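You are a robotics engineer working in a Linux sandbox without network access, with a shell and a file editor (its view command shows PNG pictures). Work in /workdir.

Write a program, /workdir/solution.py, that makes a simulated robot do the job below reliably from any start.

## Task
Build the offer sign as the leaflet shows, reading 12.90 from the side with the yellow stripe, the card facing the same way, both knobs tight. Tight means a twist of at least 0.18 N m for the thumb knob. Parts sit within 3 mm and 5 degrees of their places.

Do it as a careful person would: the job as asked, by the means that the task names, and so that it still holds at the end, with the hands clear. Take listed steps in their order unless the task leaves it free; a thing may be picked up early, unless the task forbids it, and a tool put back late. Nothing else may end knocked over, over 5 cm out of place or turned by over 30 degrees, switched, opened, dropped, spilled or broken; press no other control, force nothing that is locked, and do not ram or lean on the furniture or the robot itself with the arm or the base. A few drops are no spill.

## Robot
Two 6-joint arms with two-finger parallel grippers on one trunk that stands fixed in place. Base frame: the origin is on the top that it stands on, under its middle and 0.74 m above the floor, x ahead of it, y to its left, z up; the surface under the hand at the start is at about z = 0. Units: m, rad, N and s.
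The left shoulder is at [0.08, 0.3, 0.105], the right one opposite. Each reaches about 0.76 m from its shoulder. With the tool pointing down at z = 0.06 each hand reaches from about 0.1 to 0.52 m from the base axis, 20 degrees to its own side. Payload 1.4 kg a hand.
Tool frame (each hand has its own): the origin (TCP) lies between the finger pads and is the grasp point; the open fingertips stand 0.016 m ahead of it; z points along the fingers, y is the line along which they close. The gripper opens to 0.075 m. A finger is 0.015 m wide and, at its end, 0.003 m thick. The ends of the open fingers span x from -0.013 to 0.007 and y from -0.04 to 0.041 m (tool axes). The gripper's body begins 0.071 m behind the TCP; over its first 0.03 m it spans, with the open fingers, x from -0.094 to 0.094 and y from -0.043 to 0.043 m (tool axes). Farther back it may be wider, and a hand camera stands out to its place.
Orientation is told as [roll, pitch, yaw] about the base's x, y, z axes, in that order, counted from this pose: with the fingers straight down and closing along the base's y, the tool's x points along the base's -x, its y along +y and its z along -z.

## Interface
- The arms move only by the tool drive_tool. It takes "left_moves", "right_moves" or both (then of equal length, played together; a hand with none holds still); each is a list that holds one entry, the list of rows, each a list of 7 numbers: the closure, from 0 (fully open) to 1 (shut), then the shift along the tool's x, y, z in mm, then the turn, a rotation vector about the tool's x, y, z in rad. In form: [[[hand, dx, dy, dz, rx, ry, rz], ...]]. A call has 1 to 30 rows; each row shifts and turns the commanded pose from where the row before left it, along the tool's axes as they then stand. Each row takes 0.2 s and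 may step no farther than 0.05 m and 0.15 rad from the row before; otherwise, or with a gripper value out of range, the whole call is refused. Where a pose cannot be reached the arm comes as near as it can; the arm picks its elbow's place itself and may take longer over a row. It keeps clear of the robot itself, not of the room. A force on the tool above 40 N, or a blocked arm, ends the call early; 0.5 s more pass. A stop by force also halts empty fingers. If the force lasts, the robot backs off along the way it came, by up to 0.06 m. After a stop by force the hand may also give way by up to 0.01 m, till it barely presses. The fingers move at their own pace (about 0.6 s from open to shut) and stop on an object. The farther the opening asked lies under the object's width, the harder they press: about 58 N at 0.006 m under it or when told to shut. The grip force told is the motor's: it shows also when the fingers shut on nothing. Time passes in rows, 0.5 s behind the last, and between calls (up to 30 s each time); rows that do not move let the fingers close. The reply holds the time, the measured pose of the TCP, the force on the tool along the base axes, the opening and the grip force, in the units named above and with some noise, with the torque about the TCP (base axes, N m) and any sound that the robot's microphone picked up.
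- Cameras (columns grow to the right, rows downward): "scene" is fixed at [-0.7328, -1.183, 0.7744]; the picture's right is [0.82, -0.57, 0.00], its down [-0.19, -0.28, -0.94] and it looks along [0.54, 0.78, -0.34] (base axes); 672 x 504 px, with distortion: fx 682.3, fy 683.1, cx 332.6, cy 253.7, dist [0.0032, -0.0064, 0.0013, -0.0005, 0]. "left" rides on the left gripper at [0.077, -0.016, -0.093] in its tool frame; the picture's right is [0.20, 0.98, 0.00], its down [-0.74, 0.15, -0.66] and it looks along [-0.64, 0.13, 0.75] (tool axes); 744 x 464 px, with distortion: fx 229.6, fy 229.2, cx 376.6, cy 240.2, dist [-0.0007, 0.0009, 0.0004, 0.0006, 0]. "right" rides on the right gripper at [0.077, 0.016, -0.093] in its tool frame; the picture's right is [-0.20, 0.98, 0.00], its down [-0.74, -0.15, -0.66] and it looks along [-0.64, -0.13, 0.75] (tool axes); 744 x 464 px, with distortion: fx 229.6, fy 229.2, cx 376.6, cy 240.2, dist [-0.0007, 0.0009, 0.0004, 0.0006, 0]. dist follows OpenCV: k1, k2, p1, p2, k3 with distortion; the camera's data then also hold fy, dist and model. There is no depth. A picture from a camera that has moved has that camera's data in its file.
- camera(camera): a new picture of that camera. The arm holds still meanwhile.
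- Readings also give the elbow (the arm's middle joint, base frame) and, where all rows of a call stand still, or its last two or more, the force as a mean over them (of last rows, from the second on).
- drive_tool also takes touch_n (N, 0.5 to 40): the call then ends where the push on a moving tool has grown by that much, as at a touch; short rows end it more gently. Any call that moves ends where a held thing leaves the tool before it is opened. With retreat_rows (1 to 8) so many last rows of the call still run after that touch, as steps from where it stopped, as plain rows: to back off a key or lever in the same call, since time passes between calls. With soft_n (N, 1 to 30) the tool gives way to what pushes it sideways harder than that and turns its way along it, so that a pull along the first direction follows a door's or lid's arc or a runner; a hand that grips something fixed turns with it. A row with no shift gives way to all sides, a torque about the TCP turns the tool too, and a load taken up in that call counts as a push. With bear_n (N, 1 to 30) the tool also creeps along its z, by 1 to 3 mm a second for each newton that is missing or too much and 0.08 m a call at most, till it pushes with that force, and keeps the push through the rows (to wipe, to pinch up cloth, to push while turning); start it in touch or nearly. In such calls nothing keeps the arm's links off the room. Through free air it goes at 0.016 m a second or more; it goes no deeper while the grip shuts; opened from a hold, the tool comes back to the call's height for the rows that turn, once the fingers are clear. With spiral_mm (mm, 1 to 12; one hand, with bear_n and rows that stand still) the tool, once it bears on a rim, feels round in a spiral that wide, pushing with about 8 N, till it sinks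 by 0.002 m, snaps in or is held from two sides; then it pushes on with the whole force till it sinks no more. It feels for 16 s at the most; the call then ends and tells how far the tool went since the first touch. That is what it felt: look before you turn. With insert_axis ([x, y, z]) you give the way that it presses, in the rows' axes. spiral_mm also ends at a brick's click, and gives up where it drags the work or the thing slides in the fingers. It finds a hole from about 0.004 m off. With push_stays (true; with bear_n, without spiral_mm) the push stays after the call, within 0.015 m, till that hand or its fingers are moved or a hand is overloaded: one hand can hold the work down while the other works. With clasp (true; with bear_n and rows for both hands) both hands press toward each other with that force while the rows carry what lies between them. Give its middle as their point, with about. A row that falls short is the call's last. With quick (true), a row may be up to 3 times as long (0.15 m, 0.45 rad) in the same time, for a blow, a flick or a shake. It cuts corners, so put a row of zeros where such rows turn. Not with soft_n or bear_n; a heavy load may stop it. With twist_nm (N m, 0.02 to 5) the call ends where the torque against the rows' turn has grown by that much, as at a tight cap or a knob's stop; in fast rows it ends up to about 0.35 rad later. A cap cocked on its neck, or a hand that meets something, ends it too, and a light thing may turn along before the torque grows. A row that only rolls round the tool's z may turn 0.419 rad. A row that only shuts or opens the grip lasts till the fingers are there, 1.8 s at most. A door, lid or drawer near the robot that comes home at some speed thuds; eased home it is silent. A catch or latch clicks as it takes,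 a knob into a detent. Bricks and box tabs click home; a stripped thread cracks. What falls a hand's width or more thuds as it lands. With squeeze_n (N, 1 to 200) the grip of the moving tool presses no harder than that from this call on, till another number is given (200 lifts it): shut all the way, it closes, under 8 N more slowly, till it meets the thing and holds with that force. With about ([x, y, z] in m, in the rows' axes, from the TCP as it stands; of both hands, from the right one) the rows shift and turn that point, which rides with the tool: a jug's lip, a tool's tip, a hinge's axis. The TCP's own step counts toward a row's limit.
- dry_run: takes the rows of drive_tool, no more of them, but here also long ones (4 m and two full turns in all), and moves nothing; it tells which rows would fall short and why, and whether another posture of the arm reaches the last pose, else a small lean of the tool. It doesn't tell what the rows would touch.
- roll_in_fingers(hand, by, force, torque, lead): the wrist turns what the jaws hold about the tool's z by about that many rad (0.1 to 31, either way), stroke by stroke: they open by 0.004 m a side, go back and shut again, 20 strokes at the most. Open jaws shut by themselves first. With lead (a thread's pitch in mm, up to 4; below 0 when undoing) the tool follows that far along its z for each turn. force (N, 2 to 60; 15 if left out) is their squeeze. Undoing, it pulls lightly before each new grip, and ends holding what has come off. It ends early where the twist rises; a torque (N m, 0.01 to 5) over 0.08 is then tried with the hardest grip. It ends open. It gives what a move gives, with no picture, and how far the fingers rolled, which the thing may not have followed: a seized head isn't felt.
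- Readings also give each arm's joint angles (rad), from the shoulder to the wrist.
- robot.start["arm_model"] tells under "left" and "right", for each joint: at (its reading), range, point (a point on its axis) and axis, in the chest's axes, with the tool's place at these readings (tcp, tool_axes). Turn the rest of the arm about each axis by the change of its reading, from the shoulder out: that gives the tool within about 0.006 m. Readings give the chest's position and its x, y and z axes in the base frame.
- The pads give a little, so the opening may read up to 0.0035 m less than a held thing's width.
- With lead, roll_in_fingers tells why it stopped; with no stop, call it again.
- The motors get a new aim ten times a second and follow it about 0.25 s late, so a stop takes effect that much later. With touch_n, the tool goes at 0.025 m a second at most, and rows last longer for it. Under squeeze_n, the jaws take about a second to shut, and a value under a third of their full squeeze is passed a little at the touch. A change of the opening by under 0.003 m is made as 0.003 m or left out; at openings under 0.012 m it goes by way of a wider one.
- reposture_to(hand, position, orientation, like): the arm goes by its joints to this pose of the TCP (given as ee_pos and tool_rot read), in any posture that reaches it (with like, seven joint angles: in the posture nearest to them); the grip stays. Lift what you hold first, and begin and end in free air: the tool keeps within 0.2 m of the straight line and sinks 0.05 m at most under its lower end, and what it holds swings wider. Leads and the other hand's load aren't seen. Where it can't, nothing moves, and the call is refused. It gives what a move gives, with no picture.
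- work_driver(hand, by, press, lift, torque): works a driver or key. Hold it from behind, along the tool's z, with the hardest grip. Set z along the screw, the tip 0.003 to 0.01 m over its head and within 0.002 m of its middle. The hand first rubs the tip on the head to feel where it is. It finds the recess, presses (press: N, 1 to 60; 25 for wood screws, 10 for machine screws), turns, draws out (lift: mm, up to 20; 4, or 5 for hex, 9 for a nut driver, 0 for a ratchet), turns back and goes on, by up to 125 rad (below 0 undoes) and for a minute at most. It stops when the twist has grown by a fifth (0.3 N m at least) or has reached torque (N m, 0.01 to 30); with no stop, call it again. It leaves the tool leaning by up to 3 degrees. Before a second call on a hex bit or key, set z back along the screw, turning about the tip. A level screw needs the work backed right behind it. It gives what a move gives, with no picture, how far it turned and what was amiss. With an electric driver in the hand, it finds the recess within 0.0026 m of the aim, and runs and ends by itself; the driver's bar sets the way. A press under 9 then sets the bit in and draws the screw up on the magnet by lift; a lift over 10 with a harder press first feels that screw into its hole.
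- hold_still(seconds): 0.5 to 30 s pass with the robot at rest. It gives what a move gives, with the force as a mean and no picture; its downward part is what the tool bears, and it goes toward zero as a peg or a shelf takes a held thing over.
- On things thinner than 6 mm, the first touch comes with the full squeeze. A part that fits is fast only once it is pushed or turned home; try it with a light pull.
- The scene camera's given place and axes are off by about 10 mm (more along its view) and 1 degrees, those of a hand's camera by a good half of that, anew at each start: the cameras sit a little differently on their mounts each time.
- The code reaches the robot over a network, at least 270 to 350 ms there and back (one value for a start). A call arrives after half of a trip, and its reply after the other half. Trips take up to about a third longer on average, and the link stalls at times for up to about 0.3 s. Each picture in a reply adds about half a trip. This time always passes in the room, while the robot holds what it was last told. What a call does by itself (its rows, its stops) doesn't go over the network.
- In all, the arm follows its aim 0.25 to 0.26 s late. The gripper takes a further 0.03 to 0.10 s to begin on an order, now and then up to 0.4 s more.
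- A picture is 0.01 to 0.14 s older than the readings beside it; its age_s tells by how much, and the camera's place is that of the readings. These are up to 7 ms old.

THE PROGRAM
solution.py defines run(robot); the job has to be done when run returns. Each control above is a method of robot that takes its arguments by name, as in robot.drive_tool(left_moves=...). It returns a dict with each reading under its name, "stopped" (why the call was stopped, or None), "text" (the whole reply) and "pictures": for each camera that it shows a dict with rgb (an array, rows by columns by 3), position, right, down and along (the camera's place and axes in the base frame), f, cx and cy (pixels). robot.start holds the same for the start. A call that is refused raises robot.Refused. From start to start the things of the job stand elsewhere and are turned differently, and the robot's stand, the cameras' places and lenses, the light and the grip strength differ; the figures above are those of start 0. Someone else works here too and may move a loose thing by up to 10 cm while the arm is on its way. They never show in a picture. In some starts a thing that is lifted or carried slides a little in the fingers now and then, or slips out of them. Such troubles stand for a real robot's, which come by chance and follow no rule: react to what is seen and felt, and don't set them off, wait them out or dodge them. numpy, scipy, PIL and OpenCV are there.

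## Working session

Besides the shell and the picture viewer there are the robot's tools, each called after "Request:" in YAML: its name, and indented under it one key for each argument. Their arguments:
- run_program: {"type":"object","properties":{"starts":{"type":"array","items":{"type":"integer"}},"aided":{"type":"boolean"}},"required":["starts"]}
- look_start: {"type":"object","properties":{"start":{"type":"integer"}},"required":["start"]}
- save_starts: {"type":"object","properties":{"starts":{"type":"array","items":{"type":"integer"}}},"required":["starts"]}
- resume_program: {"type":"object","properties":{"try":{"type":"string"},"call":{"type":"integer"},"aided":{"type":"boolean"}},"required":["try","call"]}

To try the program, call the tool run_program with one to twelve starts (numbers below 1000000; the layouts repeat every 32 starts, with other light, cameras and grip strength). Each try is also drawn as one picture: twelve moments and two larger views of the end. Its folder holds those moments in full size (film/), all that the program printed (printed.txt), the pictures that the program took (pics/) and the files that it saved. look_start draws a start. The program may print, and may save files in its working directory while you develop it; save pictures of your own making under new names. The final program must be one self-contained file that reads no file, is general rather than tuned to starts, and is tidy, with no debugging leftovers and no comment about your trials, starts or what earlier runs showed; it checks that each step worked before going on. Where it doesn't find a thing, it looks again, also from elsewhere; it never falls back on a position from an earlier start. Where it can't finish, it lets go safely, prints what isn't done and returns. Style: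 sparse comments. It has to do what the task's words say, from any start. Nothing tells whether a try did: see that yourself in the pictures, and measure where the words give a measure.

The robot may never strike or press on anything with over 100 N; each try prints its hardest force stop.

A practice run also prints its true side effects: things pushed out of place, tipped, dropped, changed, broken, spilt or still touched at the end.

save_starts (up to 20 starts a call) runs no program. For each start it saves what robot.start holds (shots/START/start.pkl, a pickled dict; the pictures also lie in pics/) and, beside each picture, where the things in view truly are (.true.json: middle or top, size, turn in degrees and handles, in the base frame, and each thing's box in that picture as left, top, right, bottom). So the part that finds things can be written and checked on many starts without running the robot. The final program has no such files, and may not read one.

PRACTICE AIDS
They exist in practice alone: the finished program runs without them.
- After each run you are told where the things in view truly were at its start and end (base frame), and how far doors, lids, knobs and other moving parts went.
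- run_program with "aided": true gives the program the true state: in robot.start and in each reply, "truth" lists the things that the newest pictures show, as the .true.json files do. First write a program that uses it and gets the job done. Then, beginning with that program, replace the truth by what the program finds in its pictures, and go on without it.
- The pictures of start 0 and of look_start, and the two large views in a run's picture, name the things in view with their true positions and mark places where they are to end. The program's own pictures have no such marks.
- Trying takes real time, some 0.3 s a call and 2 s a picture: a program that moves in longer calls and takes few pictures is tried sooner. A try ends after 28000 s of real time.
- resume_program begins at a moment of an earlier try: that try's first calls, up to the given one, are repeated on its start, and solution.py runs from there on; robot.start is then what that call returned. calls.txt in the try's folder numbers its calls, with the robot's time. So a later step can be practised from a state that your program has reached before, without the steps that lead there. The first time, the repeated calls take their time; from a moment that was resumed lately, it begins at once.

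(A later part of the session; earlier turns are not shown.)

```bash
cd /workdir && grep -n "def best_view" -A30 src/*.py; grep -n "def snap(" -A16 src/*.py; grep -n "def visit" -A16 src/*.py;  grep -n "threaded" -B12 -A22 src/k_grasp.py
```

```text
src/j1_survey.py:51:    def best_view(self, points, merit, skip=()):
src/j1_survey.py-52-        """Take a picture of points with whichever camera can show them best. Gives its posture, None if neither can."""
src/j1_survey.py-53-        (q, worth), arm = max(((self.viewpoint(arm, points, merit, skip), arm) for arm in self.arms),
src/j1_survey.py-54-                              key=lambda option: option[0][1])
src/j1_survey.py-55-        if worth < 0.1:
src/j1_survey.py-56-            return None
src/j1_survey.py-57-        self.park(self.other(arm))
src/j1_survey.py-58-        if self.visit(arm, q):
src/j1_survey.py-59-            self.take_in(self.snap(arm), skip=skip)
src/j1_survey.py-60-        return q
src/j1_survey.py-61-
src/j1_survey.py-62-    def vacant(self, points, margin=0):
src/j1_survey.py-63-        """Which points are clear of all known things, and on the bench by margin."""
src/j1_survey.py-64-        inside = (abs(apply(inv(self.base.T @ BENCH[0]), points.reshape(-1, 3))) < BENCH[1] - margin).all(1)
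src/j1_survey.py-65-        return inside.reshape(points.shape[:-1]) & (gaps_to_boxes(points, 0, self.boxes()) > 0.004)
src/j1_survey.py-66-
src/j1_survey.py-67-    def room_for(self, shape, poses):
src/j1_survey.py-68-        return gaps_to_boxes(apply(poses, shape.rim), 0, self.boxes()).min(-1)
src/j1_survey.py-69-
src/j1_survey.py-70-    def first_looks(self):
src/j1_survey.py-71-        for arm in self.arms:
src/j1_survey.py-72-            self.drive.rise(arm)
src/j1_survey.py-73-            self.park(arm)
src/j1_survey.py-74-        for arm in self.arms:
src/j1_survey.py-75-            for q in mirrored(arm, FIRST_LOOKS):
src/j1_survey.py-76-                self.go(arm, q)
src/j1_survey.py-77-                self.snap(arm)
src/j1_survey.py-78-            blurred = copy.copy(self.pictures[-1])
src/j1_survey.py-79-            blurred.rgb = np.median([picture.rgb for picture in self.pictures[-len(FIRST_LOOKS):]], 0)
src/j1_survey.py-80-            self.learn_lens(blurred)
src/j1_survey.py-81-            self.windows[arm] = self.pictures[-1]
src/j1_survey.py:44:    def snap(self, arm):
src/j1_survey.py-45-        self.pictures = self.pictures[-35:] + [self.drive.picture(arm)]
src/j1_survey.py-46-        return self.pictures[-1]
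src/j1_survey.py-47-
src/j1_survey.py-48-    def look(self, arm, things=None):
src/j1_survey.py-49-        return self.take_in(self.snap(arm), things)
src/j1_survey.py-50-
src/j1_survey.py-51-    def best_view(self, points, merit, skip=()):
src/j1_survey.py-52-        """Take a picture of points with whichever camera can show them best. Gives its posture, None if neither can."""
src/j1_survey.py-53-        (q, worth), arm = max(((self.viewpoint(arm, points, merit, skip), arm) for arm in self.arms),
src/j1_survey.py-54-                              key=lambda option: option[0][1])
src/j1_survey.py-55-        if worth < 0.1:
src/j1_survey.py-56-            return None
src/j1_survey.py-57-        self.park(self.other(arm))
src/j1_survey.py-58-        if self.visit(arm, q):
src/j1_survey.py-59-            self.take_in(self.snap(arm), skip=skip)
src/j1_survey.py-60-        return q
src/j1_survey.py:27:    def visit(self, arm, q):
src/j1_survey.py-28-        """Go to a viewpoint; one that can't be got to is not offered again."""
src/j1_survey.py-29-        try:
src/j1_survey.py-30-            self.go(arm, q)
src/j1_survey.py-31-        except Astray:
src/j1_survey.py-32-            raise
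src/j1_survey.py-33-        except Trouble:
src/j1_survey.py-34-            self.pools[arm] = self.pools[arm][norm(self.pools[arm] - q) > 0.4]
src/j1_survey.py-35-            return False
src/j1_survey.py-36-        return True
src/j1_survey.py-37-
src/j1_survey.py-38-    def park(self, arm):
src/j1_survey.py-39-        if abs(arm.q - mirrored(arm, PARK)).max() > 0.06:
src/j1_survey.py-40-            self.go(arm, mirrored(arm, PARK))
src/j1_survey.py-41-        if arm.closure and not arm.held:
src/j1_survey.py-42-            self.drive.grip(arm, FULL_GAP)
src/j1_survey.py-43-
202-    def plan(self, thing, seats, by_table=False):
203-        """A plan that takes a thing to one of seats, or else one that sets it down where it is fewer grasps from them."""
204-        grasps = grasps_of(thing.shape)
205-        fetch = {arm: grasps.costs + self.misgivings(arm, thing.T @ grasps.poses) + self.fetch_costs(arm, thing)
206-                 for arm in self.arms}
207-        bring = {arm: np.array([seat.cost + self.hold_costs(arm, thing, seat.poses()) for seat in seats])
208-                 for arm in self.arms}
209-        totals = {arm: fetch[arm] + bring[arm].min(0) for arm in self.arms}
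210-        direct = self.best_plan(thing, [(totals[arm][k], arm, k, seats[bring[arm][:, k].argmin()])
211-                                        for arm in self.arms for k in np.argsort(totals[arm])[:60] if not by_table])
212-        ahead = {arm: grasps.costs + costs.min(0) for arm, costs in bring.items()}
213-        upright, floor = thing.T[2, 2] > 0.9, min(map(np.min, ahead.values()))
214:        threaded = thing in self.rails and thing.T[2, 3] > LYING and norm((pos(thing.T) - pos(self.base.T))[:2]) < 0.012
215:        if thing.shape in IN_HOLDER and upright or threaded or direct and direct.cost < floor + 1.3:
216-            return direct
217-        if min(map(np.min, fetch.values())) == np.inf:
218-            return None
219-        usual, any_way = stances_of(thing.shape)
220-        by_spots, by_air = partial(self.table_options, thing, fetch, ahead), self.meeting_options(thing, fetch, ahead)
221-        if upright:
222-            detours = by_spots(usual, 0), by_spots(usual, 2), by_spots(usual, 2), by_air
223-        else:
224-            detours = by_spots(usual, 0), by_air, by_spots(np.vstack([usual, usual, any_way]), 2)
225-        for options in itertools.chain(*detours):
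226-            plan = self.best_plan(thing, [o for o in options if not direct or o[0] + 0.5 < 2 * direct.cost])
227-            if plan or direct:
228-                return plan or direct
229-        return direct
230-
231-    def table_options(self, thing, fetch, ahead, turns, regrasps):
232-        """Batches of options to set a thing down, the handiest spots first."""
233-        spots = np.vstack([self.free_spots(thing, turns, 500 - 125 * regrasps),
234-                           self.free_spots(thing, turns, 75 * regrasps, shared=True)])
235-        onward = self.onward_costs(thing, spots, ahead, regrasps)
236-        handy = np.argsort(onward)[:np.isfinite(onward).sum()]
237-        for k in range(0, len(handy), 60):
```

```bash
cd /workdir && cp solution.py bak/solution_045.py && rm -rf bak/src_045 && cp -r src bak/src_045 && df -h /workdir | tail -1
```

```text
/dev/vda        252G   19G   63G  23% /
```

Request:
run_program:
  starts: [332,333,334,335,336,337,338,339,340,341,342,343]

```text
start 332: the program ran to its end; ended at 2560 s after 1122 calls; force stops 0; side effects: none; picture: runs/045_start332/film.png
truly, at the start (base frame, m): tile rail middle [0.312, 0.319, 0.007], turned -92.0 degrees; card rail middle [0.385, 0.253, 0.01], turned -84.0 degrees; top rail middle [0.484, 0.209, 0.006], turned 70.0 degrees; sign post middle [0.368, -0.047, 0.091], turned -81.0 degrees; sign post middle [0.378, -0.106, 0.091], turned -81.0 degrees; offer card middle [0.416, -0.069, 0.043], turned -81.0 degrees; figure one tile middle [0.199, -0.381, 0.025], turned -120.0 degrees; figure two tile middle [0.301, -0.325, 0.025], turned 130.0 degrees; decimal point tile middle [0.272, -0.409, 0.025], turned -103.0 degrees; figure nine tile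 middle [0.147, -0.198, 0.025], turned -103.0 degrees; figure zero tile middle [0.161, -0.075, 0.025], turned -60.0 degrees; thumb knob middle [0.131, 0.038, 0.01], turned -127.0 degrees; figure three tile middle [0.315, -0.4, 0.025], turned -86.0 degrees; figure six tile middle [0.235, -0.33, 0.025], turned -92.0 degrees; offer sign leaflet middle [0.631, -0.296, 0.133], turned -90.0 degrees; post holder middle [0.393, -0.073, 0.012], turned -81.0 degrees
truly, at the end (base frame, m): tile rail middle [0.25, -0.05, 0.047], turned 90.0 degrees; card rail middle [0.25, -0.05, 0.104], turned -90.0 degrees; top rail middle [0.249, -0.051, 0.168], turned -90.0 degrees; sign post middle [0.25, -0.15, 0.099], turned -92.0 degrees; offer card middle [0.249, -0.05, 0.136], turned -90.0 degrees; figure one tile middle [0.249, 0.014, 0.073], turned -90.0 degrees; figure two tile middle [0.249, -0.019, 0.073], turned -90.0 degrees; decimal point tile middle [0.25, -0.045, 0.073], turned -90.0 degrees; figure nine tile middle [0.249, -0.072, 0.073], turned -90.0 degrees; figure zero tile middle [0.249, -0.109, 0.073], turned -90.0 degrees; thumb knob middle [0.249, -0.15, 0.184], turned 166.0 degrees; figure three tile middle [0.315, -0.4, 0.025], turned -86.0 degrees; figure six tile middle [0.235, -0.33, 0.025], turned -92.0 degrees; lane divider middle [0.27, -0.699, 0.026], turned -92.0 degrees; lane divider middle [0.27, -0.746, 0.026], turned -89.0 degrees; violet price fence middle [0.38, -0.715, 0.026], turned -90.0 degrees
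The sign is built.

start 333: the program ran to its end; ended at 2324 s after 1016 calls; force stops 0; side effects: none; picture: runs/045_start333/film.png
truly, at the start (base frame, m): tile rail middle [0.282, 0.266, 0.007], turned -90.0 degrees; card rail middle [0.362, 0.219, 0.01], turned -88.0 degrees; top rail middle [0.553, 0.238, 0.006], turned 145.0 degrees; sign post middle [0.415, -0.01, 0.091], turned -90.0 degrees; sign post middle [0.416, -0.07, 0.091], turned -90.0 degrees; offer card middle [0.459, -0.04, 0.043], turned -90.0 degrees; figure one tile middle [0.344, -0.273, 0.025], turned -161.0 degrees; figure two tile middle [0.419, -0.217, 0.025], turned -9.0 degrees; decimal point tile middle [0.392, -0.176, 0.025], turned 149.0 degrees; figure nine tile middle [0.144, 0.058, 0.025], turned -49.0 degrees; figure zero tile middle [0.48, -0.242, 0.025], turned -91.0 degrees; thumb knob middle [0.099, 0.119, 0.01], turned 94.0 degrees; thumb knob middle [0.345, -0.052, 0.01], turned 75.0 degrees; figure three tile middle [0.315, -0.4, 0.025], turned -86.0 degrees; figure six tile middle [0.235, -0.33, 0.025], turned -92.0 degrees; offer sign leaflet middle [0.619, -0.209, 0.133], turned -89.0 degrees
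truly, at the end (base frame, m): tile rail middle [0.25, -0.05, 0.047], turned 90.0 degrees; card rail middle [0.25, -0.05, 0.104], turned -90.0 degrees; top rail middle [0.25, -0.05, 0.168], turned 90.0 degrees; sign post middle [0.25, 0.05, 0.099], turned 178.0 degrees; sign post middle [0.25, -0.15, 0.099], turned -93.0 degrees; offer card middle [0.25, -0.05, 0.136], turned -90.0 degrees; figure one tile middle [0.25, 0.013, 0.073], turned -90.0 degrees; figure two tile middle [0.25, -0.022, 0.073], turned -90.0 degrees; decimal point tile middle [0.25, -0.048, 0.073], turned -91.0 degrees; figure nine tile middle [0.25, -0.075, 0.073], turned -91.0 degrees; figure zero tile middle [0.249, -0.111, 0.073], turned -90.0 degrees; thumb knob middle [0.25, 0.05, 0.184], turned 55.0 degrees; thumb knob middle [0.25, -0.15, 0.184], turned 14.0 degrees; figure three tile middle [0.315, -0.4, 0.025], turned -86.0 degrees; figure six tile middle [0.235, -0.33, 0.025], turned -92.0 degrees; lane divider middle [0.27, -0.699, 0.026], turned -92.0 degrees
The sign is built.

start 334: the program ran to its end; ended at 2531 s after 1091 calls; force stops 0; side effects: none; picture: runs/045_start334/film.png
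truly, at the start (base frame, m): tile rail middle [0.289, 0.394, 0.007], turned -82.0 degrees; card rail middle [0.388, 0.358, 0.01], turned -86.0 degrees; top rail middle [0.486, 0.209, 0.006], turned -79.0 degrees; sign post middle [0.336, 0.073, 0.091], turned -90.0 degrees; offer card middle [0.38, 0.044, 0.043], turned -90.0 degrees; figure one tile middle [0.426, -0.306, 0.025], turned 6.0 degrees; figure two tile middle [0.408, -0.15, 0.025], turned -24.0 degrees; decimal point tile middle [0.275, -0.201, 0.025], turned 10.0 degrees; figure nine tile middle [0.429, -0.052, 0.025], turned 55.0 degrees; figure zero tile middle [0.256, -0.344, 0.025], turned -92.0 degrees; thumb knob middle [0.187, 0.351, 0.01], turned 96.0 degrees; thumb knob middle [0.074, 0.113, 0.01], turned 42.0 degrees; figure three tile middle [0.315, -0.3, 0.025], turned -86.0 degrees; figure six tile middle [0.235, -0.23, 0.025], turned -92.0 degrees; offer sign leaflet middle [0.58, -0.203, 0.133], turned -95.0 degrees; post holder middle [0.356, 0.044, 0.012], turned -90.0 degrees
truly, at the end (base frame, m): tile rail middle [0.25, 0.05, 0.047], turned -90.0 degrees; card rail middle [0.25, 0.05, 0.104], turned 90.0 degrees; top rail middle [0.25, 0.05, 0.168], turned -90.0 degrees; sign post middle [0.25, 0.15, 0.099], turned -92.0 degrees; sign post middle [0.25, -0.05, 0.099], turned -93.0 degrees; offer card middle [0.25, 0.05, 0.136], turned -90.0 degrees; figure one tile middle [0.25, 0.114, 0.073], turned -89.0 degrees; figure two tile middle [0.25, 0.08, 0.073], turned -90.0 degrees; decimal point tile middle [0.25, 0.054, 0.073], turned -89.0 degrees; figure nine tile middle [0.25, 0.027, 0.073], turned -89.0 degrees; figure zero tile middle [0.25, -0.011, 0.073], turned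 -89.0 degrees; thumb knob middle [0.25, 0.15, 0.184], turned -75.0 degrees; thumb knob middle [0.25, -0.05, 0.184], turned 85.0 degrees; lane divider middle [0.27, -0.599, 0.026], turned -92.0 degrees; lane divider middle [0.27, -0.646, 0.026], turned -89.0 degrees; lane divider middle [0.27, -0.693, 0.026], turned -91.0 degrees
The sign is built.

start 335: the program ran to its end; ended at 2522 s after 1137 calls; force stops 0; side effects: none; picture: runs/045_start335/film.png
truly, at the start (base frame, m): tile rail middle [0.094, 0.492, 0.007], turned -13.0 degrees; card rail middle [0.281, 0.364, 0.01], turned -4.0 degrees; top rail middle [0.513, 0.29, 0.006], turned -86.0 degrees; sign post middle [0.392, 0.196, 0.091], turned -92.0 degrees; sign post middle [0.39, 0.136, 0.091], turned -92.0 degrees; offer card middle [0.435, 0.164, 0.043], turned -92.0 degrees; figure one tile middle [0.309, -0.076, 0.025], turned 98.0 degrees; figure two tile middle [0.407, 0.03, 0.025], turned -26.0 degrees; decimal point tile middle [0.065, -0.077, 0.025], turned -9.0 degrees; figure nine tile middle [0.204, -0.196, 0.025], turned -80.0 degrees; figure zero tile middle [0.359, -0.06, 0.025], turned -87.0 degrees; thumb knob middle [0.391, 0.568, 0.01], turned -5.0 degrees; thumb knob middle [0.286, 0.421, 0.01], turned -66.0 degrees; figure three tile middle [0.315, -0.2, 0.025], turned -86.0 degrees; post holder middle [0.411, 0.165, 0.012], turned -92.0 degrees; sign base middle [0.25, 0.15, 0.018], turned -90.0 degrees
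truly, at the end (base frame, m): tile rail middle [0.25, 0.15, 0.047], turned -90.0 degrees; card rail middle [0.25, 0.15, 0.104], turned -90.0 degrees; top rail middle [0.25, 0.151, 0.168], turned -90.0 degrees; sign post middle [0.25, 0.25, 0.099], turned -92.0 degrees; sign post middle [0.25, 0.05, 0.099], turned 177.0 degrees; offer card middle [0.25, 0.15, 0.136], turned -90.0 degrees; figure one tile middle [0.25, 0.215, 0.073], turned -90.0 degrees; figure two tile middle [0.25, 0.181, 0.073], turned -90.0 degrees; figure nine tile middle [0.25, 0.128, 0.073], turned -90.0 degrees; figure zero tile middle [0.249, 0.089, 0.073], turned -90.0 degrees; thumb knob middle [0.25, 0.25, 0.184], turned -82.0 degrees; thumb knob middle [0.25, 0.05, 0.184], turned -145.0 degrees; lane divider middle [0.27, -0.499, 0.026], turned -92.0 degrees; lane divider middle [0.27, -0.546, 0.026], turned -89.0 degrees; lane divider middle [0.27, -0.593, 0.026], turned -91.0 degrees; violet price fence middle [0.38, -0.515, 0.026], turned -90.0 degrees
The sign is built.

start 336: the program ran to its end; ended at 2566 s after 1118 calls; force stops 0; side effects: none; picture: runs/045_start336/film.png
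truly, at the start (base frame, m): tile rail middle [0.138, 0.121, 0.007], turned 94.0 degrees; card rail middle [0.386, 0.269, 0.01], turned -87.0 degrees; top rail middle [0.509, 0.043, 0.006], turned 116.0 degrees; sign post middle [0.359, -0.057, 0.091], turned -87.0 degrees; sign post middle [0.362, -0.117, 0.091], turned -87.0 degrees; offer card middle [0.405, -0.084, 0.043], turned -87.0 degrees; figure one tile middle [0.22, -0.327, 0.025], turned 177.0 degrees; figure two tile middle [0.405, -0.24, 0.025], turned 92.0 degrees; decimal point tile middle [0.364, -0.56, 0.025], turned -24.0 degrees; figure nine tile middle [0.335, -0.6, 0.025], turned 178.0 degrees; figure zero tile middle [0.061, -0.529, 0.025], turned -41.0 degrees; offer sign leaflet middle [0.589, -0.428, 0.133], turned -81.0 degrees; figure six tile middle [0.235, -0.43, 0.025], turned -92.0 degrees; sign base middle [0.25, -0.15, 0.018], turned -90.0 degrees; post holder middle [0.381, -0.086, 0.012], turned -87.0 degrees; figure three tile middle [0.315, -0.5, 0.025], turned -86.0 degrees
truly, at the end (base frame, m): tile rail middle [0.25, -0.15, 0.047], turned 90.0 degrees; card rail middle [0.25, -0.15, 0.104], turned -90.0 degrees; top rail middle [0.25, -0.15, 0.168], turned 90.0 degrees; sign post middle [0.25, -0.05, 0.099], turned -2.0 degrees; sign post middle [0.25, -0.25, 0.099], turned -91.0 degrees; offer card middle [0.25, -0.151, 0.136], turned -90.0 degrees; figure one tile middle [0.25, -0.086, 0.073], turned -90.0 degrees; figure two tile middle [0.25, -0.12, 0.073], turned -91.0 degrees; decimal point tile middle [0.25, -0.146, 0.073], turned -91.0 degrees; figure nine tile middle [0.25, -0.173, 0.073], turned -90.0 degrees; figure zero tile middle [0.25, -0.21, 0.073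], turned -91.0 degrees; thumb knob middle [0.25, -0.05, 0.184], turned 37.0 degrees; thumb knob middle [0.25, -0.25, 0.184], turned -57.0 degrees; figure six tile middle [0.235, -0.43, 0.025], turned -92.0 degrees; figure three tile middle [0.315, -0.5, 0.025], turned -86.0 degrees
The sign is built.

start 337: the program ran to its end; ended at 2572 s after 1125 calls; force stops 0; side effects: none; picture: runs/045_start337/film.png
truly, at the start (base frame, m): tile rail middle [0.317, 0.201, 0.007], turned -94.0 degrees; card rail middle [0.15, 0.16, 0.01], turned 84.0 degrees; top rail middle [0.493, 0.136, 0.006], turned 100.0 degrees; sign post middle [0.382, -0.115, 0.091], turned -77.0 degrees; sign post middle [0.395, -0.174, 0.091], turned -77.0 degrees; offer card middle [0.431, -0.135, 0.043], turned -77.0 degrees; figure one tile middle [0.035, -0.512, 0.025], turned 4.0 degrees; figure two tile middle [0.181, -0.381, 0.025], turned -23.0 degrees; decimal point tile middle [0.5, -0.329, 0.025], turned -5.0 degrees; figure nine tile middle [0.103, -0.116, 0.025], turned 137.0 degrees; figure zero tile middle [0.365, -0.41, 0.025], turned 75.0 degrees; thumb knob middle [0.39, 0.244, 0.01], turned 20.0 degrees; thumb knob middle [0.524, -0.06, 0.01], turned 94.0 degrees; post holder middle [0.408, -0.14, 0.012], turned -77.0 degrees; offer sign leaflet middle [0.632, -0.327, 0.133], turned -90.0 degrees; figure six tile middle [0.235, -0.43, 0.025], turned -92.0 degrees
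truly, at the end (base frame, m): tile rail middle [0.25, -0.15, 0.047], turned -90.0 degrees; card rail middle [0.25, -0.15, 0.104], turned 90.0 degrees; top rail middle [0.25, -0.15, 0.168], turned 90.0 degrees; sign post middle [0.25, -0.05, 0.099], turned -2.0 degrees; sign post middle [0.25, -0.25, 0.099], turned -92.0 degrees; offer card middle [0.25, -0.149, 0.136], turned -90.0 degrees; figure one tile middle [0.25, -0.086, 0.073], turned -90.0 degrees; figure two tile middle [0.25, -0.119, 0.073], turned -90.0 degrees; decimal point tile middle [0.249, -0.145, 0.073], turned -90.0 degrees; figure nine tile middle [0.249, -0.171, 0.073], turned -90.0 degrees; figure zero tile middle [0.249, -0.21, 0.073], turned -91.0 degrees; thumb knob middle [0.249, -0.05, 0.184], turned -36.0 degrees; thumb knob middle [0.249, -0.25, 0.184], turned 47.0 degrees; figure six tile middle [0.235, -0.43, 0.025], turned -92.0 degrees; figure three tile middle [0.315, -0.5, 0.025], turned -86.0 degrees; lane divider middle [0.27, -0.799, 0.026], turned -92.0 degrees
The sign is built.

start 338: the program ran to its end; ended at 2433 s after 1077 calls; force stops 0; side effects: none; picture: runs/045_start338/film.png
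truly, at the start (base frame, m): tile rail middle [0.323, 0.472, 0.007], turned -89.0 degrees; card rail middle [0.162, 0.534, 0.01], turned 112.0 degrees; top rail middle [0.536, 0.426, 0.006], turned 172.0 degrees; sign post middle [0.363, 0.062, 0.091], turned -78.0 degrees; sign post middle [0.376, 0.003, 0.091], turned -78.0 degrees; offer card middle [0.412, 0.042, 0.043], turned -78.0 degrees; figure one tile middle [0.128, -0.141, 0.025], turned 15.0 degrees; figure two tile middle [0.219, -0.27, 0.025], turned -70.0 degrees; decimal point tile middle [0.49, 0.097, 0.025], turned 167.0 degrees; figure nine tile middle [0.303, -0.071, 0.025], turned -80.0 degrees; figure zero tile middle [0.148, 0.056, 0.025], turned -101.0 degrees; thumb knob middle [0.443, 0.264, 0.01], turned -44.0 degrees; thumb knob middle [0.281, 0.317, 0.01], turned -34.0 degrees; figure three tile middle [0.315, -0.2, 0.025], turned -86.0 degrees; sign base middle [0.25, 0.15, 0.018], turned -90.0 degrees; violet price fence middle [0.38, -0.515, 0.026], turned -90.0 degrees
truly, at the end (base frame, m): tile rail middle [0.25, 0.15, 0.047], turned 90.0 degrees; card rail middle [0.25, 0.15, 0.104], turned -90.0 degrees; top rail middle [0.25, 0.15, 0.168], turned 90.0 degrees; sign post middle [0.25, 0.25, 0.099], turned -2.0 degrees; sign post middle [0.25, 0.05, 0.099], turned -93.0 degrees; offer card middle [0.25, 0.15, 0.136], turned -90.0 degrees; figure one tile middle [0.25, 0.213, 0.073], turned -90.0 degrees; figure two tile middle [0.25, 0.178, 0.073], turned -90.0 degrees; decimal point tile middle [0.25, 0.152, 0.073], turned -90.0 degrees; figure nine tile middle [0.25, 0.125, 0.073], turned -90.0 degrees; figure zero tile middle [0.249, 0.089, 0.073], turned -90.0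 degrees; thumb knob middle [0.25, 0.05, 0.184], turned -126.0 degrees; thumb knob middle [0.25, 0.25, 0.184], turned 20.0 degrees; lane divider middle [0.27, -0.499, 0.026], turned -92.0 degrees; lane divider middle [0.27, -0.546, 0.026], turned -89.0 degrees; lane divider middle [0.27, -0.593, 0.026], turned -91.0 degrees
The sign is built.

start 339: the program ran to its end; ended at 2727 s after 1160 calls; force stops 0; side effects: none; picture: runs/045_start339/film.png
truly, at the start (base frame, m): tile rail middle [0.231, 0.262, 0.007], turned -90.0 degrees; card rail middle [0.337, 0.149, 0.01], turned -89.0 degrees; top rail middle [0.51, 0.209, 0.006], turned -123.0 degrees; sign post middle [0.36, -0.135, 0.091], turned -94.0 degrees; sign post middle [0.355, -0.195, 0.091], turned -94.0 degrees; offer card middle [0.401, -0.168, 0.043], turned -94.0 degrees; figure one tile middle [0.355, -0.399, 0.025], turned -92.0 degrees; figure two tile middle [0.217, -0.246, 0.025], turned 162.0 degrees; decimal point tile middle [0.167, -0.016, 0.025], turned 40.0 degrees; figure nine tile middle [0.265, -0.488, 0.025], turned -24.0 degrees; figure zero tile middle [0.308, -0.307, 0.025], turned -163.0 degrees; thumb knob middle [0.111, 0.01, 0.01], turned 109.0 degrees; thumb knob middle [0.162, 0.118, 0.01], turned 57.0 degrees; figure three tile middle [0.315, -0.4, 0.025], turned -86.0 degrees; post holder middle [0.377, -0.166, 0.012], turned -94.0 degrees; figure six tile middle [0.235, -0.33, 0.025], turned -92.0 degrees
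truly, at the end (base frame, m): tile rail middle [0.25, -0.05, 0.047], turned -90.0 degrees; card rail middle [0.25, -0.05, 0.104], turned -90.0 degrees; top rail middle [0.251, -0.05, 0.168], turned 90.0 degrees; sign post middle [0.25, 0.05, 0.099], turned -2.0 degrees; sign post middle [0.25, -0.15, 0.099], turned -93.0 degrees; offer card middle [0.25, -0.05, 0.136], turned -90.0 degrees; figure one tile middle [0.25, 0.014, 0.073], turned -90.0 degrees; figure two tile middle [0.25, -0.02, 0.073], turned -90.0 degrees; decimal point tile middle [0.25, -0.046, 0.073], turned -90.0 degrees; figure nine tile middle [0.25, -0.073, 0.073], turned -90.0 degrees; figure zero tile middle [0.25, -0.11, 0.073], turned -91.0 degrees; thumb knob middle [0.25, -0.15, 0.184], turned -28.0 degrees; thumb knob middle [0.25, 0.05, 0.184], turned -41.0 degrees; figure three tile middle [0.315, -0.4, 0.025], turned -86.0 degrees; figure six tile middle [0.235, -0.33, 0.025], turned -92.0 degrees; lane divider middle [0.27, -0.699, 0.026], turned -92.0 degrees
The sign is built.

start 340: the program ran to its end; ended at 2570 s after 1127 calls; force stops 0; side effects: none; picture: runs/045_start340/film.png
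truly, at the start (base frame, m): tile rail middle [0.204, 0.34, 0.007], turned -101.0 degrees; card rail middle [0.376, 0.341, 0.01], turned -98.0 degrees; top rail middle [0.496, 0.348, 0.006], turned -77.0 degrees; sign post middle [0.369, 0.041, 0.091], turned -99.0 degrees; sign post middle [0.36, -0.018, 0.091], turned -99.0 degrees; offer card middle [0.408, 0.005, 0.043], turned -99.0 degrees; figure one tile middle [0.17, -0.172, 0.025], turned 138.0 degrees; figure two tile middle [0.284, -0.134, 0.025], turned 104.0 degrees; decimal point tile middle [0.479, -0.05, 0.025], turned 29.0 degrees; figure nine tile middle [0.371, -0.257, 0.025], turned -74.0 degrees; figure zero tile middle [0.411, -0.146, 0.025], turned 72.0 degrees; thumb knob middle [0.548, 0.164, 0.01], turned -93.0 degrees; thumb knob middle [0.342, 0.177, 0.01], turned -67.0 degrees; figure three tile middle [0.315, -0.3, 0.025], turned -86.0 degrees; figure six tile middle [0.235, -0.23, 0.025], turned -92.0 degrees; offer sign leaflet middle [0.629, -0.216, 0.133], turned -89.0 degrees
truly, at the end (base frame, m): tile rail middle [0.25, 0.05, 0.047], turned -90.0 degrees; card rail middle [0.25, 0.05, 0.104], turned 90.0 degrees; top rail middle [0.25, 0.051, 0.168], turned -90.0 degrees; sign post middle [0.25, 0.15, 0.099], turned -92.0 degrees; sign post middle [0.25, -0.05, 0.099], turned -92.0 degrees; offer card middle [0.25, 0.05, 0.136], turned -90.0 degrees; figure one tile middle [0.25, 0.113, 0.073], turned -90.0 degrees; figure two tile middle [0.25, 0.08, 0.073], turned -90.0 degrees; decimal point tile middle [0.25, 0.054, 0.073], turned -90.0 degrees; figure nine tile middle [0.25, 0.027, 0.073], turned -90.0 degrees; figure zero tile middle [0.249, -0.011, 0.073],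 turned -90.0 degrees; thumb knob middle [0.25, -0.05, 0.184], turned -166.0 degrees; thumb knob middle [0.25, 0.15, 0.184], turned -88.0 degrees; lane divider middle [0.27, -0.599, 0.026], turned -92.0 degrees; lane divider middle [0.27, -0.646, 0.026], turned -89.0 degrees; lane divider middle [0.27, -0.693, 0.026], turned -91.0 degrees
The sign is built.

start 341: the program ran to its end; ended at 2412 s after 1064 calls; force stops 0; side effects: none; picture: runs/045_start341/film.png
truly, at the start (base frame, m): tile rail middle [0.189, 0.517, 0.007], turned 19.0 degrees; card rail middle [0.254, 0.374, 0.01], turned 17.0 degrees; top rail middle [0.561, 0.431, 0.006], turned 32.0 degrees; sign post middle [0.375, 0.148, 0.091], turned -63.0 degrees; sign post middle [0.402, 0.094, 0.091], turned -63.0 degrees; offer card middle [0.428, 0.141, 0.043], turned -63.0 degrees; figure one tile middle [0.34, -0.013, 0.025], turned 54.0 degrees; figure two tile middle [0.152, 0.021, 0.025], turned 98.0 degrees; decimal point tile middle [0.249, -0.061, 0.025], turned 91.0 degrees; figure nine tile middle [0.251, -0.211, 0.025], turned 162.0 degrees; figure zero tile middle [0.41, -0.059, 0.025], turned -112.0 degrees; thumb knob middle [0.151, 0.224, 0.01], turned 5.0 degrees; thumb knob middle [0.147, 0.155, 0.01], turned 4.0 degrees; figure three tile middle [0.315, -0.2, 0.025], turned -86.0 degrees; post holder middle [0.407, 0.13, 0.012], turned -63.0 degrees; sign base middle [0.25, 0.15, 0.018], turned -90.0 degrees
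truly, at the end (base frame, m): tile rail middle [0.25, 0.15, 0.047], turned -90.0 degrees; card rail middle [0.25, 0.15, 0.104], turned -90.0 degrees; top rail middle [0.251, 0.15, 0.168], turned -90.0 degrees; sign post middle [0.25, 0.25, 0.099], turned -2.0 degrees; sign post middle [0.25, 0.05, 0.099], turned -93.0 degrees; offer card middle [0.251, 0.15, 0.136], turned -90.0 degrees; figure one tile middle [0.25, 0.214, 0.073], turned -90.0 degrees; figure two tile middle [0.25, 0.18, 0.073], turned -89.0 degrees; decimal point tile middle [0.25, 0.153, 0.073], turned -90.0 degrees; figure nine tile middle [0.25, 0.127, 0.073], turned -90.0 degrees; figure zero tile middle [0.25, 0.089, 0.073], turned -90.0 degrees; thumb knob middle [0.25, 0.25, 0.184], turned -176.0 degrees; thumb knob middle [0.25, 0.05, 0.184], turned -61.0 degrees; violet price fence middle [0.38, -0.515, 0.026], turned -90.0 degrees; back stop middle [0.38, -0.625, 0.048], turned -90.0 degrees; aloe price fence middle [0.42, -0.515, 0.026], turned -90.0 degrees
The sign is built.

start 342: the program ran to its end; ended at 2958 s after 1599 calls; force stops 0; side effects: none; picture: runs/045_start342/film.png
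truly, at the start (base frame, m): tile rail middle [0.176, 0.51, 0.007], turned -50.0 degrees; card rail middle [0.378, 0.427, 0.01], turned -86.0 degrees; top rail middle [0.469, 0.411, 0.006], turned -82.0 degrees; sign post middle [0.363, 0.095, 0.091], turned -98.0 degrees; sign post middle [0.355, 0.036, 0.091], turned -98.0 degrees; offer card middle [0.403, 0.06, 0.043], turned -98.0 degrees; figure one tile middle [0.248, -0.204, 0.025], turned 61.0 degrees; figure two tile middle [0.527, 0.15, 0.025], turned 25.0 degrees; decimal point tile middle [0.082, 0.129, 0.025], turned 43.0 degrees; figure nine tile middle [0.126, 0.077, 0.025], turned -15.0 degrees; figure zero tile middle [0.4, -0.262, 0.025], turned 178.0 degrees; thumb knob middle [0.142, 0.246, 0.01], turned -143.0 degrees; thumb knob middle [0.235, 0.365, 0.01], turned 68.0 degrees; figure three tile middle [0.315, -0.2, 0.025], turned -86.0 degrees; sign base middle [0.25, 0.15, 0.018], turned -90.0 degrees; offer sign leaflet middle [0.58, -0.129, 0.133], turned -92.0 degrees
truly, at the end (base frame, m): tile rail middle [0.25, 0.15, 0.047], turned 90.0 degrees; card rail middle [0.25, 0.15, 0.104], turned -90.0 degrees; top rail middle [0.251, 0.151, 0.168], turned 90.0 degrees; sign post middle [0.25, 0.25, 0.099], turned -92.0 degrees; sign post middle [0.25, 0.05, 0.099], turned 177.0 degrees; offer card middle [0.25, 0.15, 0.136], turned -90.0 degrees; figure one tile middle [0.25, 0.213, 0.073], turned -90.0 degrees; figure two tile middle [0.25, 0.179, 0.073], turned -90.0 degrees; decimal point tile middle [0.25, 0.153, 0.073], turned -91.0 degrees; figure nine tile middle [0.25, 0.126, 0.073], turned -90.0 degrees; figure zero tile middle [0.25, 0.089, 0.073], turned -90.0 degrees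; thumb knob middle [0.25, 0.05, 0.184], turned 105.0 degrees; thumb knob middle [0.25, 0.25, 0.184], turned -28.0 degrees; back stop middle [0.38, -0.625, 0.048], turned -90.0 degrees; aloe price fence middle [0.42, -0.515, 0.026], turned -90.0 degrees; back stop middle [0.42, -0.625, 0.048], turned -90.0 degrees
The sign is built.

start 343: the program ran to its end; ended at 2115 s after 966 calls; force stops 0; side effects: none; picture: runs/045_start343/film.png
truly, at the start (base frame, m): tile rail middle [0.21, 0.481, 0.007], turned -85.0 degrees; card rail middle [0.321, 0.37, 0.01], turned -89.0 degrees; top rail middle [0.456, 0.453, 0.006], turned 62.0 degrees; sign post middle [0.335, 0.15, 0.091], turned -83.0 degrees; sign post middle [0.342, 0.09, 0.091], turned -83.0 degrees; offer card middle [0.382, 0.126, 0.043], turned -83.0 degrees; figure one tile middle [0.233, -0.128, 0.025], turned -112.0 degrees; figure two tile middle [0.298, -0.144, 0.025], turned 122.0 degrees; decimal point tile middle [0.344, -0.216, 0.025], turned -109.0 degrees; figure nine tile middle [0.106, 0.056, 0.025], turned -2.0 degrees; figure zero tile middle [0.173, -0.314, 0.025], turned 33.0 degrees; thumb knob middle [0.11, 0.169, 0.01], turned -26.0 degrees; thumb knob middle [0.263, 0.387, 0.01], turned 174.0 degrees; figure three tile middle [0.265, -0.25, 0.025], turned -86.0 degrees; post holder middle [0.359, 0.123, 0.012], turned -83.0 degrees; figure six tile middle [0.185, -0.18, 0.025], turned -92.0 degrees
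truly, at the end (base frame, m): tile rail middle [0.2, 0.1, 0.047], turned 90.0 degrees; card rail middle [0.2, 0.1, 0.104], turned -90.0 degrees; top rail middle [0.2, 0.1, 0.168], turned -90.0 degrees; sign post middle [0.2, 0.2, 0.099], turned -91.0 degrees; sign post middle [0.2, 0.0, 0.099], turned -180.0 degrees; offer card middle [0.2, 0.1, 0.136], turned -90.0 degrees; figure one tile middle [0.2, 0.163, 0.073], turned -90.0 degrees; figure two tile middle [0.2, 0.13, 0.073], turned -90.0 degrees; decimal point tile middle [0.2, 0.104, 0.073], turned -90.0 degrees; figure nine tile middle [0.2, 0.077, 0.073], turned -90.0 degrees; figure zero tile middle [0.2, 0.039, 0.073], turned -90.0 degrees; thumb knob middle [0.11, 0.169, 0.01], turned -26.0 degrees; thumb knob middle [0.2, 0.2, 0.188], turned -147.0 degrees; lane divider middle [0.22, -0.549, 0.026], turned -92.0 degrees; lane divider middle [0.22, -0.596, 0.026], turned -89.0 degrees; violet price fence middle [0.33, -0.565, 0.026], turned -90.0 degrees
Not done: the knobs (the knob is out of reach)
```

View /workdir/runs/045_start343/film.png

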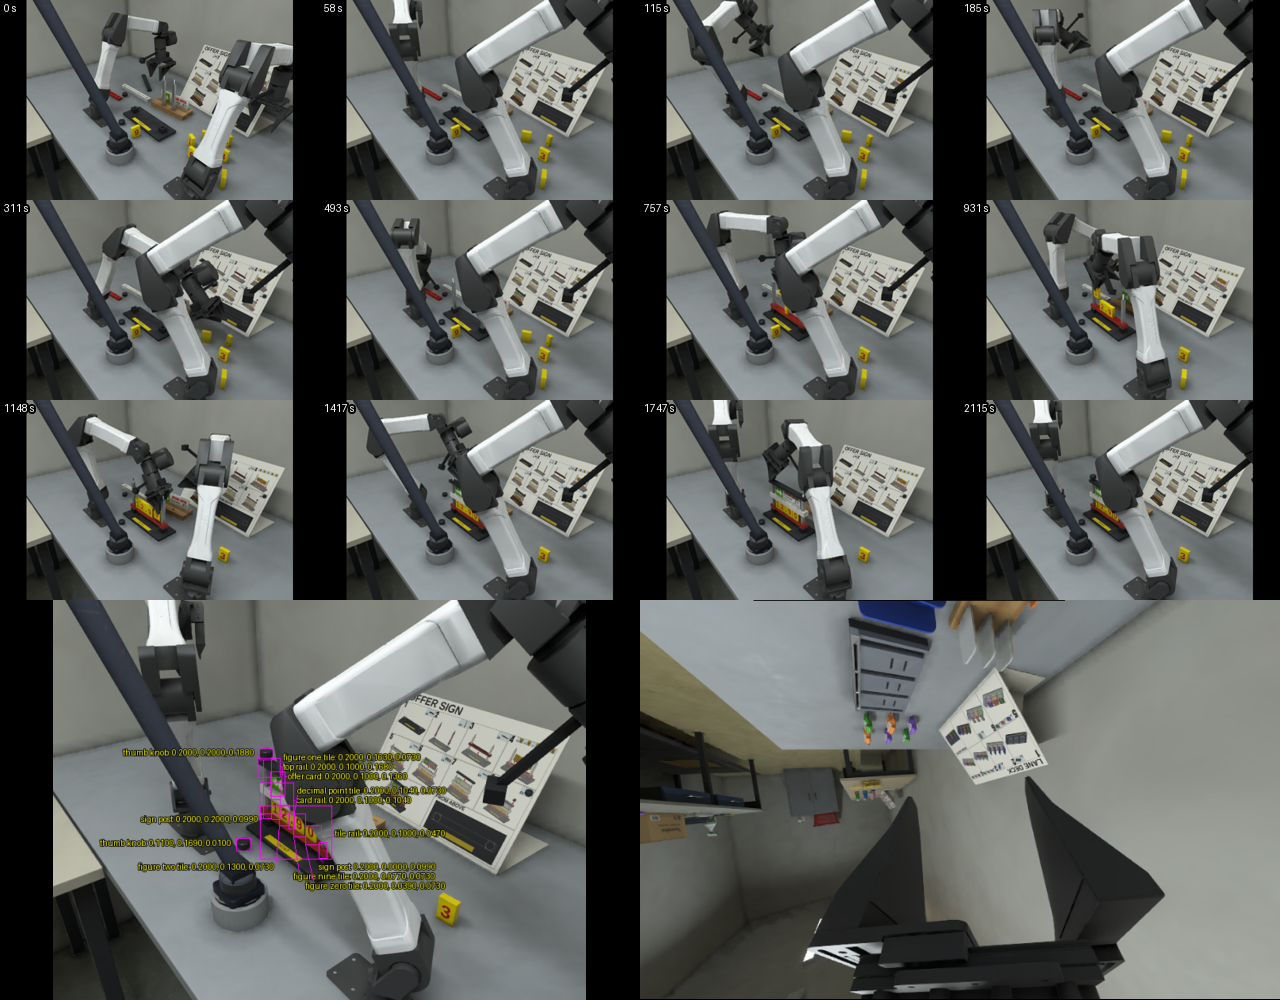

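```bash
cd /workdir && cat src/p_knobs.py; tail -70 runs/045_start343/calls.txt | cut -c1-220; ls runs/045_start343/pics | tail -24; grep -n "def knob_seats" -A14 src/n_seats.py
```

```text
# ---------------------------------------------------------------- turning the knobs

KNOB_GAP, LIGHT_GRIP, TIGHT = 0.04, 8, 0.32
SINKING = np.array([0, 0, 0.6, 0, 0, 0]) * 1e-3


class Turner(Handler):
    """Runs a knob down with a grip that slips when it seats, then twists it tight by the wrist's torque."""

    def stroke_for(self, knob):
        """The arm, its grasp and the yaws of the longest clockwise stroke about the knob."""
        boxes, yaws, strokes = self.obstacles([knob]), np.arange(0, -4 * np.pi, -0.1), []
        for arm, tilt in itertools.product(self.arms, np.arange(-0.8, 0.81, 0.1)):
            grasp = frame(0.004 * EZ, rot(1, tilt) @ DOWN) @ frame(-0.009 * EZ)
            q = arm.solve(frame(pos(knob.T), rot(2, yaws)) @ grasp)
            free = within_limits(q, 0.08)
            free[free] = self.clearance(arm, q[free], KNOB_GAP, boxes, working=True, alone=True) > TIGHTEST
            runs = np.split(np.arange(len(yaws)), np.flatnonzero(np.diff(free)) + 1)
            strokes += [(0.1 * len(run) - abs(tilt), arm, grasp, yaws[run]) for run in runs if free[run].sum() > 6]
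        if not strokes:
            raise Failure("a knob is out of reach for turning")
        return max(strokes, key=lambda stroke: stroke[0])[1:]

    def twist(self, arm, knob, step):
        """Turn on about the knob in small steps, giving the wrist's torque about the upright after each."""
        start, centre = arm.tool(), frame(pos(knob.T))
        for k in itertools.count(1):
            goals = self.drive.reach(arm, [centre @ frame(R=rot(2, -step * k)) @ inv(centre) @ start])
            self.drive.follow(arm, goals, push=1e-9)
            arm.goal = goals[-1]
            yield self.drive.reply[arm.name + "_wrist_torque"][2]

    def twists_tight(self, arm, knob, idle, room):
        """Twist the firmly held knob for as long as it resists; whether it took the torque wanted."""
        last = 0
        for k, torque in zip(range(int(room / 0.04)), self.twist(arm, knob, 0.04)):
            note("twist", torque - idle, None)
            if min(torque - idle, last + 0.05) > TIGHT:
                return True
            if k >= 3 and torque - idle < 0.08:
                break
            last = torque - idle
        return False

    def tighten(self, knob):
        (arm, grasp, yaws), drive = self.stroke_for(knob), self.drive
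        note("stroke " + arm.name, [yaws[0], yaws[-1], grasp[2, 0]], knob)
        self.park(self.other(arm))
        drive.grip(arm, KNOB_GAP)
        knob.T = frame(pos(knob.T), rot(2, yaws[0]))
        self.approach(arm, knob, grasp)
        idle, tight = np.median(list(itertools.islice(self.twist(arm, knob, 0.04), 6))[2:]), False
        note("idle", idle, None)

        def tools(angles):
            return frame(pos(knob.T), rot(2, angles)) @ grasp

        drive.line(arm, tools(yaws[0]))
        for turns in np.arange(0, 11, (yaws[0] - yaws[-1]) / 2 / np.pi):
            self.loosen(knob, knob.scatter(SINKING))
            self.look(arm)
            note("turn %.1f" % turns, None, knob)
            drive.settle(arm, tools(yaws[0]), 0.009 * EZ[None], 0.0012, tries=2)
            firm = turns > 4 or knob.T[2, 3] < KNOB_HOME + 0.001
            drive.grip(arm, 0, 200 if firm else LIGHT_GRIP)
            if arm.gap < 0.02:
                drive.grip(arm, KNOB_GAP)
                self.withdraw(arm, knob)
                raise Astray(knob)
            tight = firm and self.twists_tight(arm, knob, idle, min(yaws[0] - yaws[-1], 0.8))
            if tight:
                break
            goals = drive.reach(arm, tools(yaws[2 * firm:]))
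            drive.follow(arm, goals, np.array([drive.lead(arm, q, -3 * EZ, TIP) for q in goals]), squeeze_n=LIGHT_GRIP)
            drive.grip(arm, KNOB_GAP)
            drive.follow(arm, drive.reach(arm, tools(yaws[::-1])))
        drive.grip(arm, KNOB_GAP)
        self.withdraw(arm, knob)
        self.loosen(knob, knob.scatter(SINKING))
        self.look(arm)
        note("turned", None, knob)
        if not tight or knob.T[2, 3] > KNOB_HOME + 0.003:
            raise Trouble("the knob does not tighten")
897 1933.4 s drive_tool
898 1936.5 s drive_tool
899 1936.8 s camera
900 1938.5 s drive_tool
901 1940.0 s drive_tool
902 1942.6 s drive_tool
903 1947.6 s drive_tool
904 1949.5 s drive_tool
905 1954.3 s drive_tool
906 1954.6 s camera
907 1956.3 s drive_tool
908 1957.7 s drive_tool
909 1960.4 s drive_tool
910 1965.2 s drive_tool
911 1967.1 s drive_tool
912 1971.9 s drive_tool
913 1972.2 s camera
914 1973.9 s drive_tool
915 1975.4 s drive_tool
916 1978.1 s drive_tool
917 1982.9 s drive_tool
918 1984.8 s drive_tool
919 1989.7 s drive_tool
920 1990.0 s camera
921 1991.7 s drive_tool
922 1993.1 s drive_tool
923 1995.8 s drive_tool
924 2000.6 s drive_tool
925 2002.5 s drive_tool
926 2007.3 s drive_tool
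927 2007.7 s camera
928 2009.3 s drive_tool
929 2011.0 s drive_tool
930 2013.8 s drive_tool
931 2015.7 s drive_tool
932 2019.3 s drive_tool
933 2020.4 s reposture_to
934 2027.3 s drive_tool
935 2028.5 s drive_tool
936 2030.4 s drive_tool
937 2031.7 s reposture_to
938 2037.2 s drive_tool
939 2037.5 s camera
940 2040.7 s drive_tool
941 2041.0 s camera
942 2042.6 s reposture_to
943 2045.5 s drive_tool
944 2045.8 s camera
945 2047.5 s reposture_to
946 2052.0 s drive_tool
947 2052.3 s camera
948 2054.0 s reposture_to
949 2056.9 s drive_tool
950 2057.2 s camera
951 2058.9 s reposture_to
952 2063.1 s drive_tool
953 2063.5 s camera
954 2065.0 s reposture_to
955 2070.1 s drive_tool
956 2072.6 s reposture_to
957 2078.0 s drive_tool
958 2078.3 s camera
959 2080.3 s reposture_to
960 2083.3 s drive_tool
961 2083.7 s camera
962 2085.7 s reposture_to
963 2089.7 s drive_tool
964 2090.1 s camera
965 2109.6 s reposture_to
966 2114.9 s drive_tool
918_right.json
918_right.png
927_right.json
927_right.png
935_right.json
935_right.png
937_right.json
937_right.png
946_right.json
946_right.png
953_right.json
953_right.png
955_right.json
955_right.png
964_right.json
964_right.png
972_right.json
972_right.png
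979_right.json
979_right.png
986_right.json
986_right.png
993_right.json
993_right.png
47:def knob_seats(base, x):
48-    return [Seat(base, place(KNOB, x, yaw), rises(0.012, 0)) for yaw in np.arange(12) * np.pi / 6]
49-
50-
51-def holder_seats(holder, shape):
52-    return [Seat(holder, frame(spot, rot(2, yaw)), rises(0.03, 0.015, 0)) for spot in IN_HOLDER.get(shape, ())
53-            for yaw in np.arange(0, 4, 1 if shape is POST else 2) * QUARTER]
```

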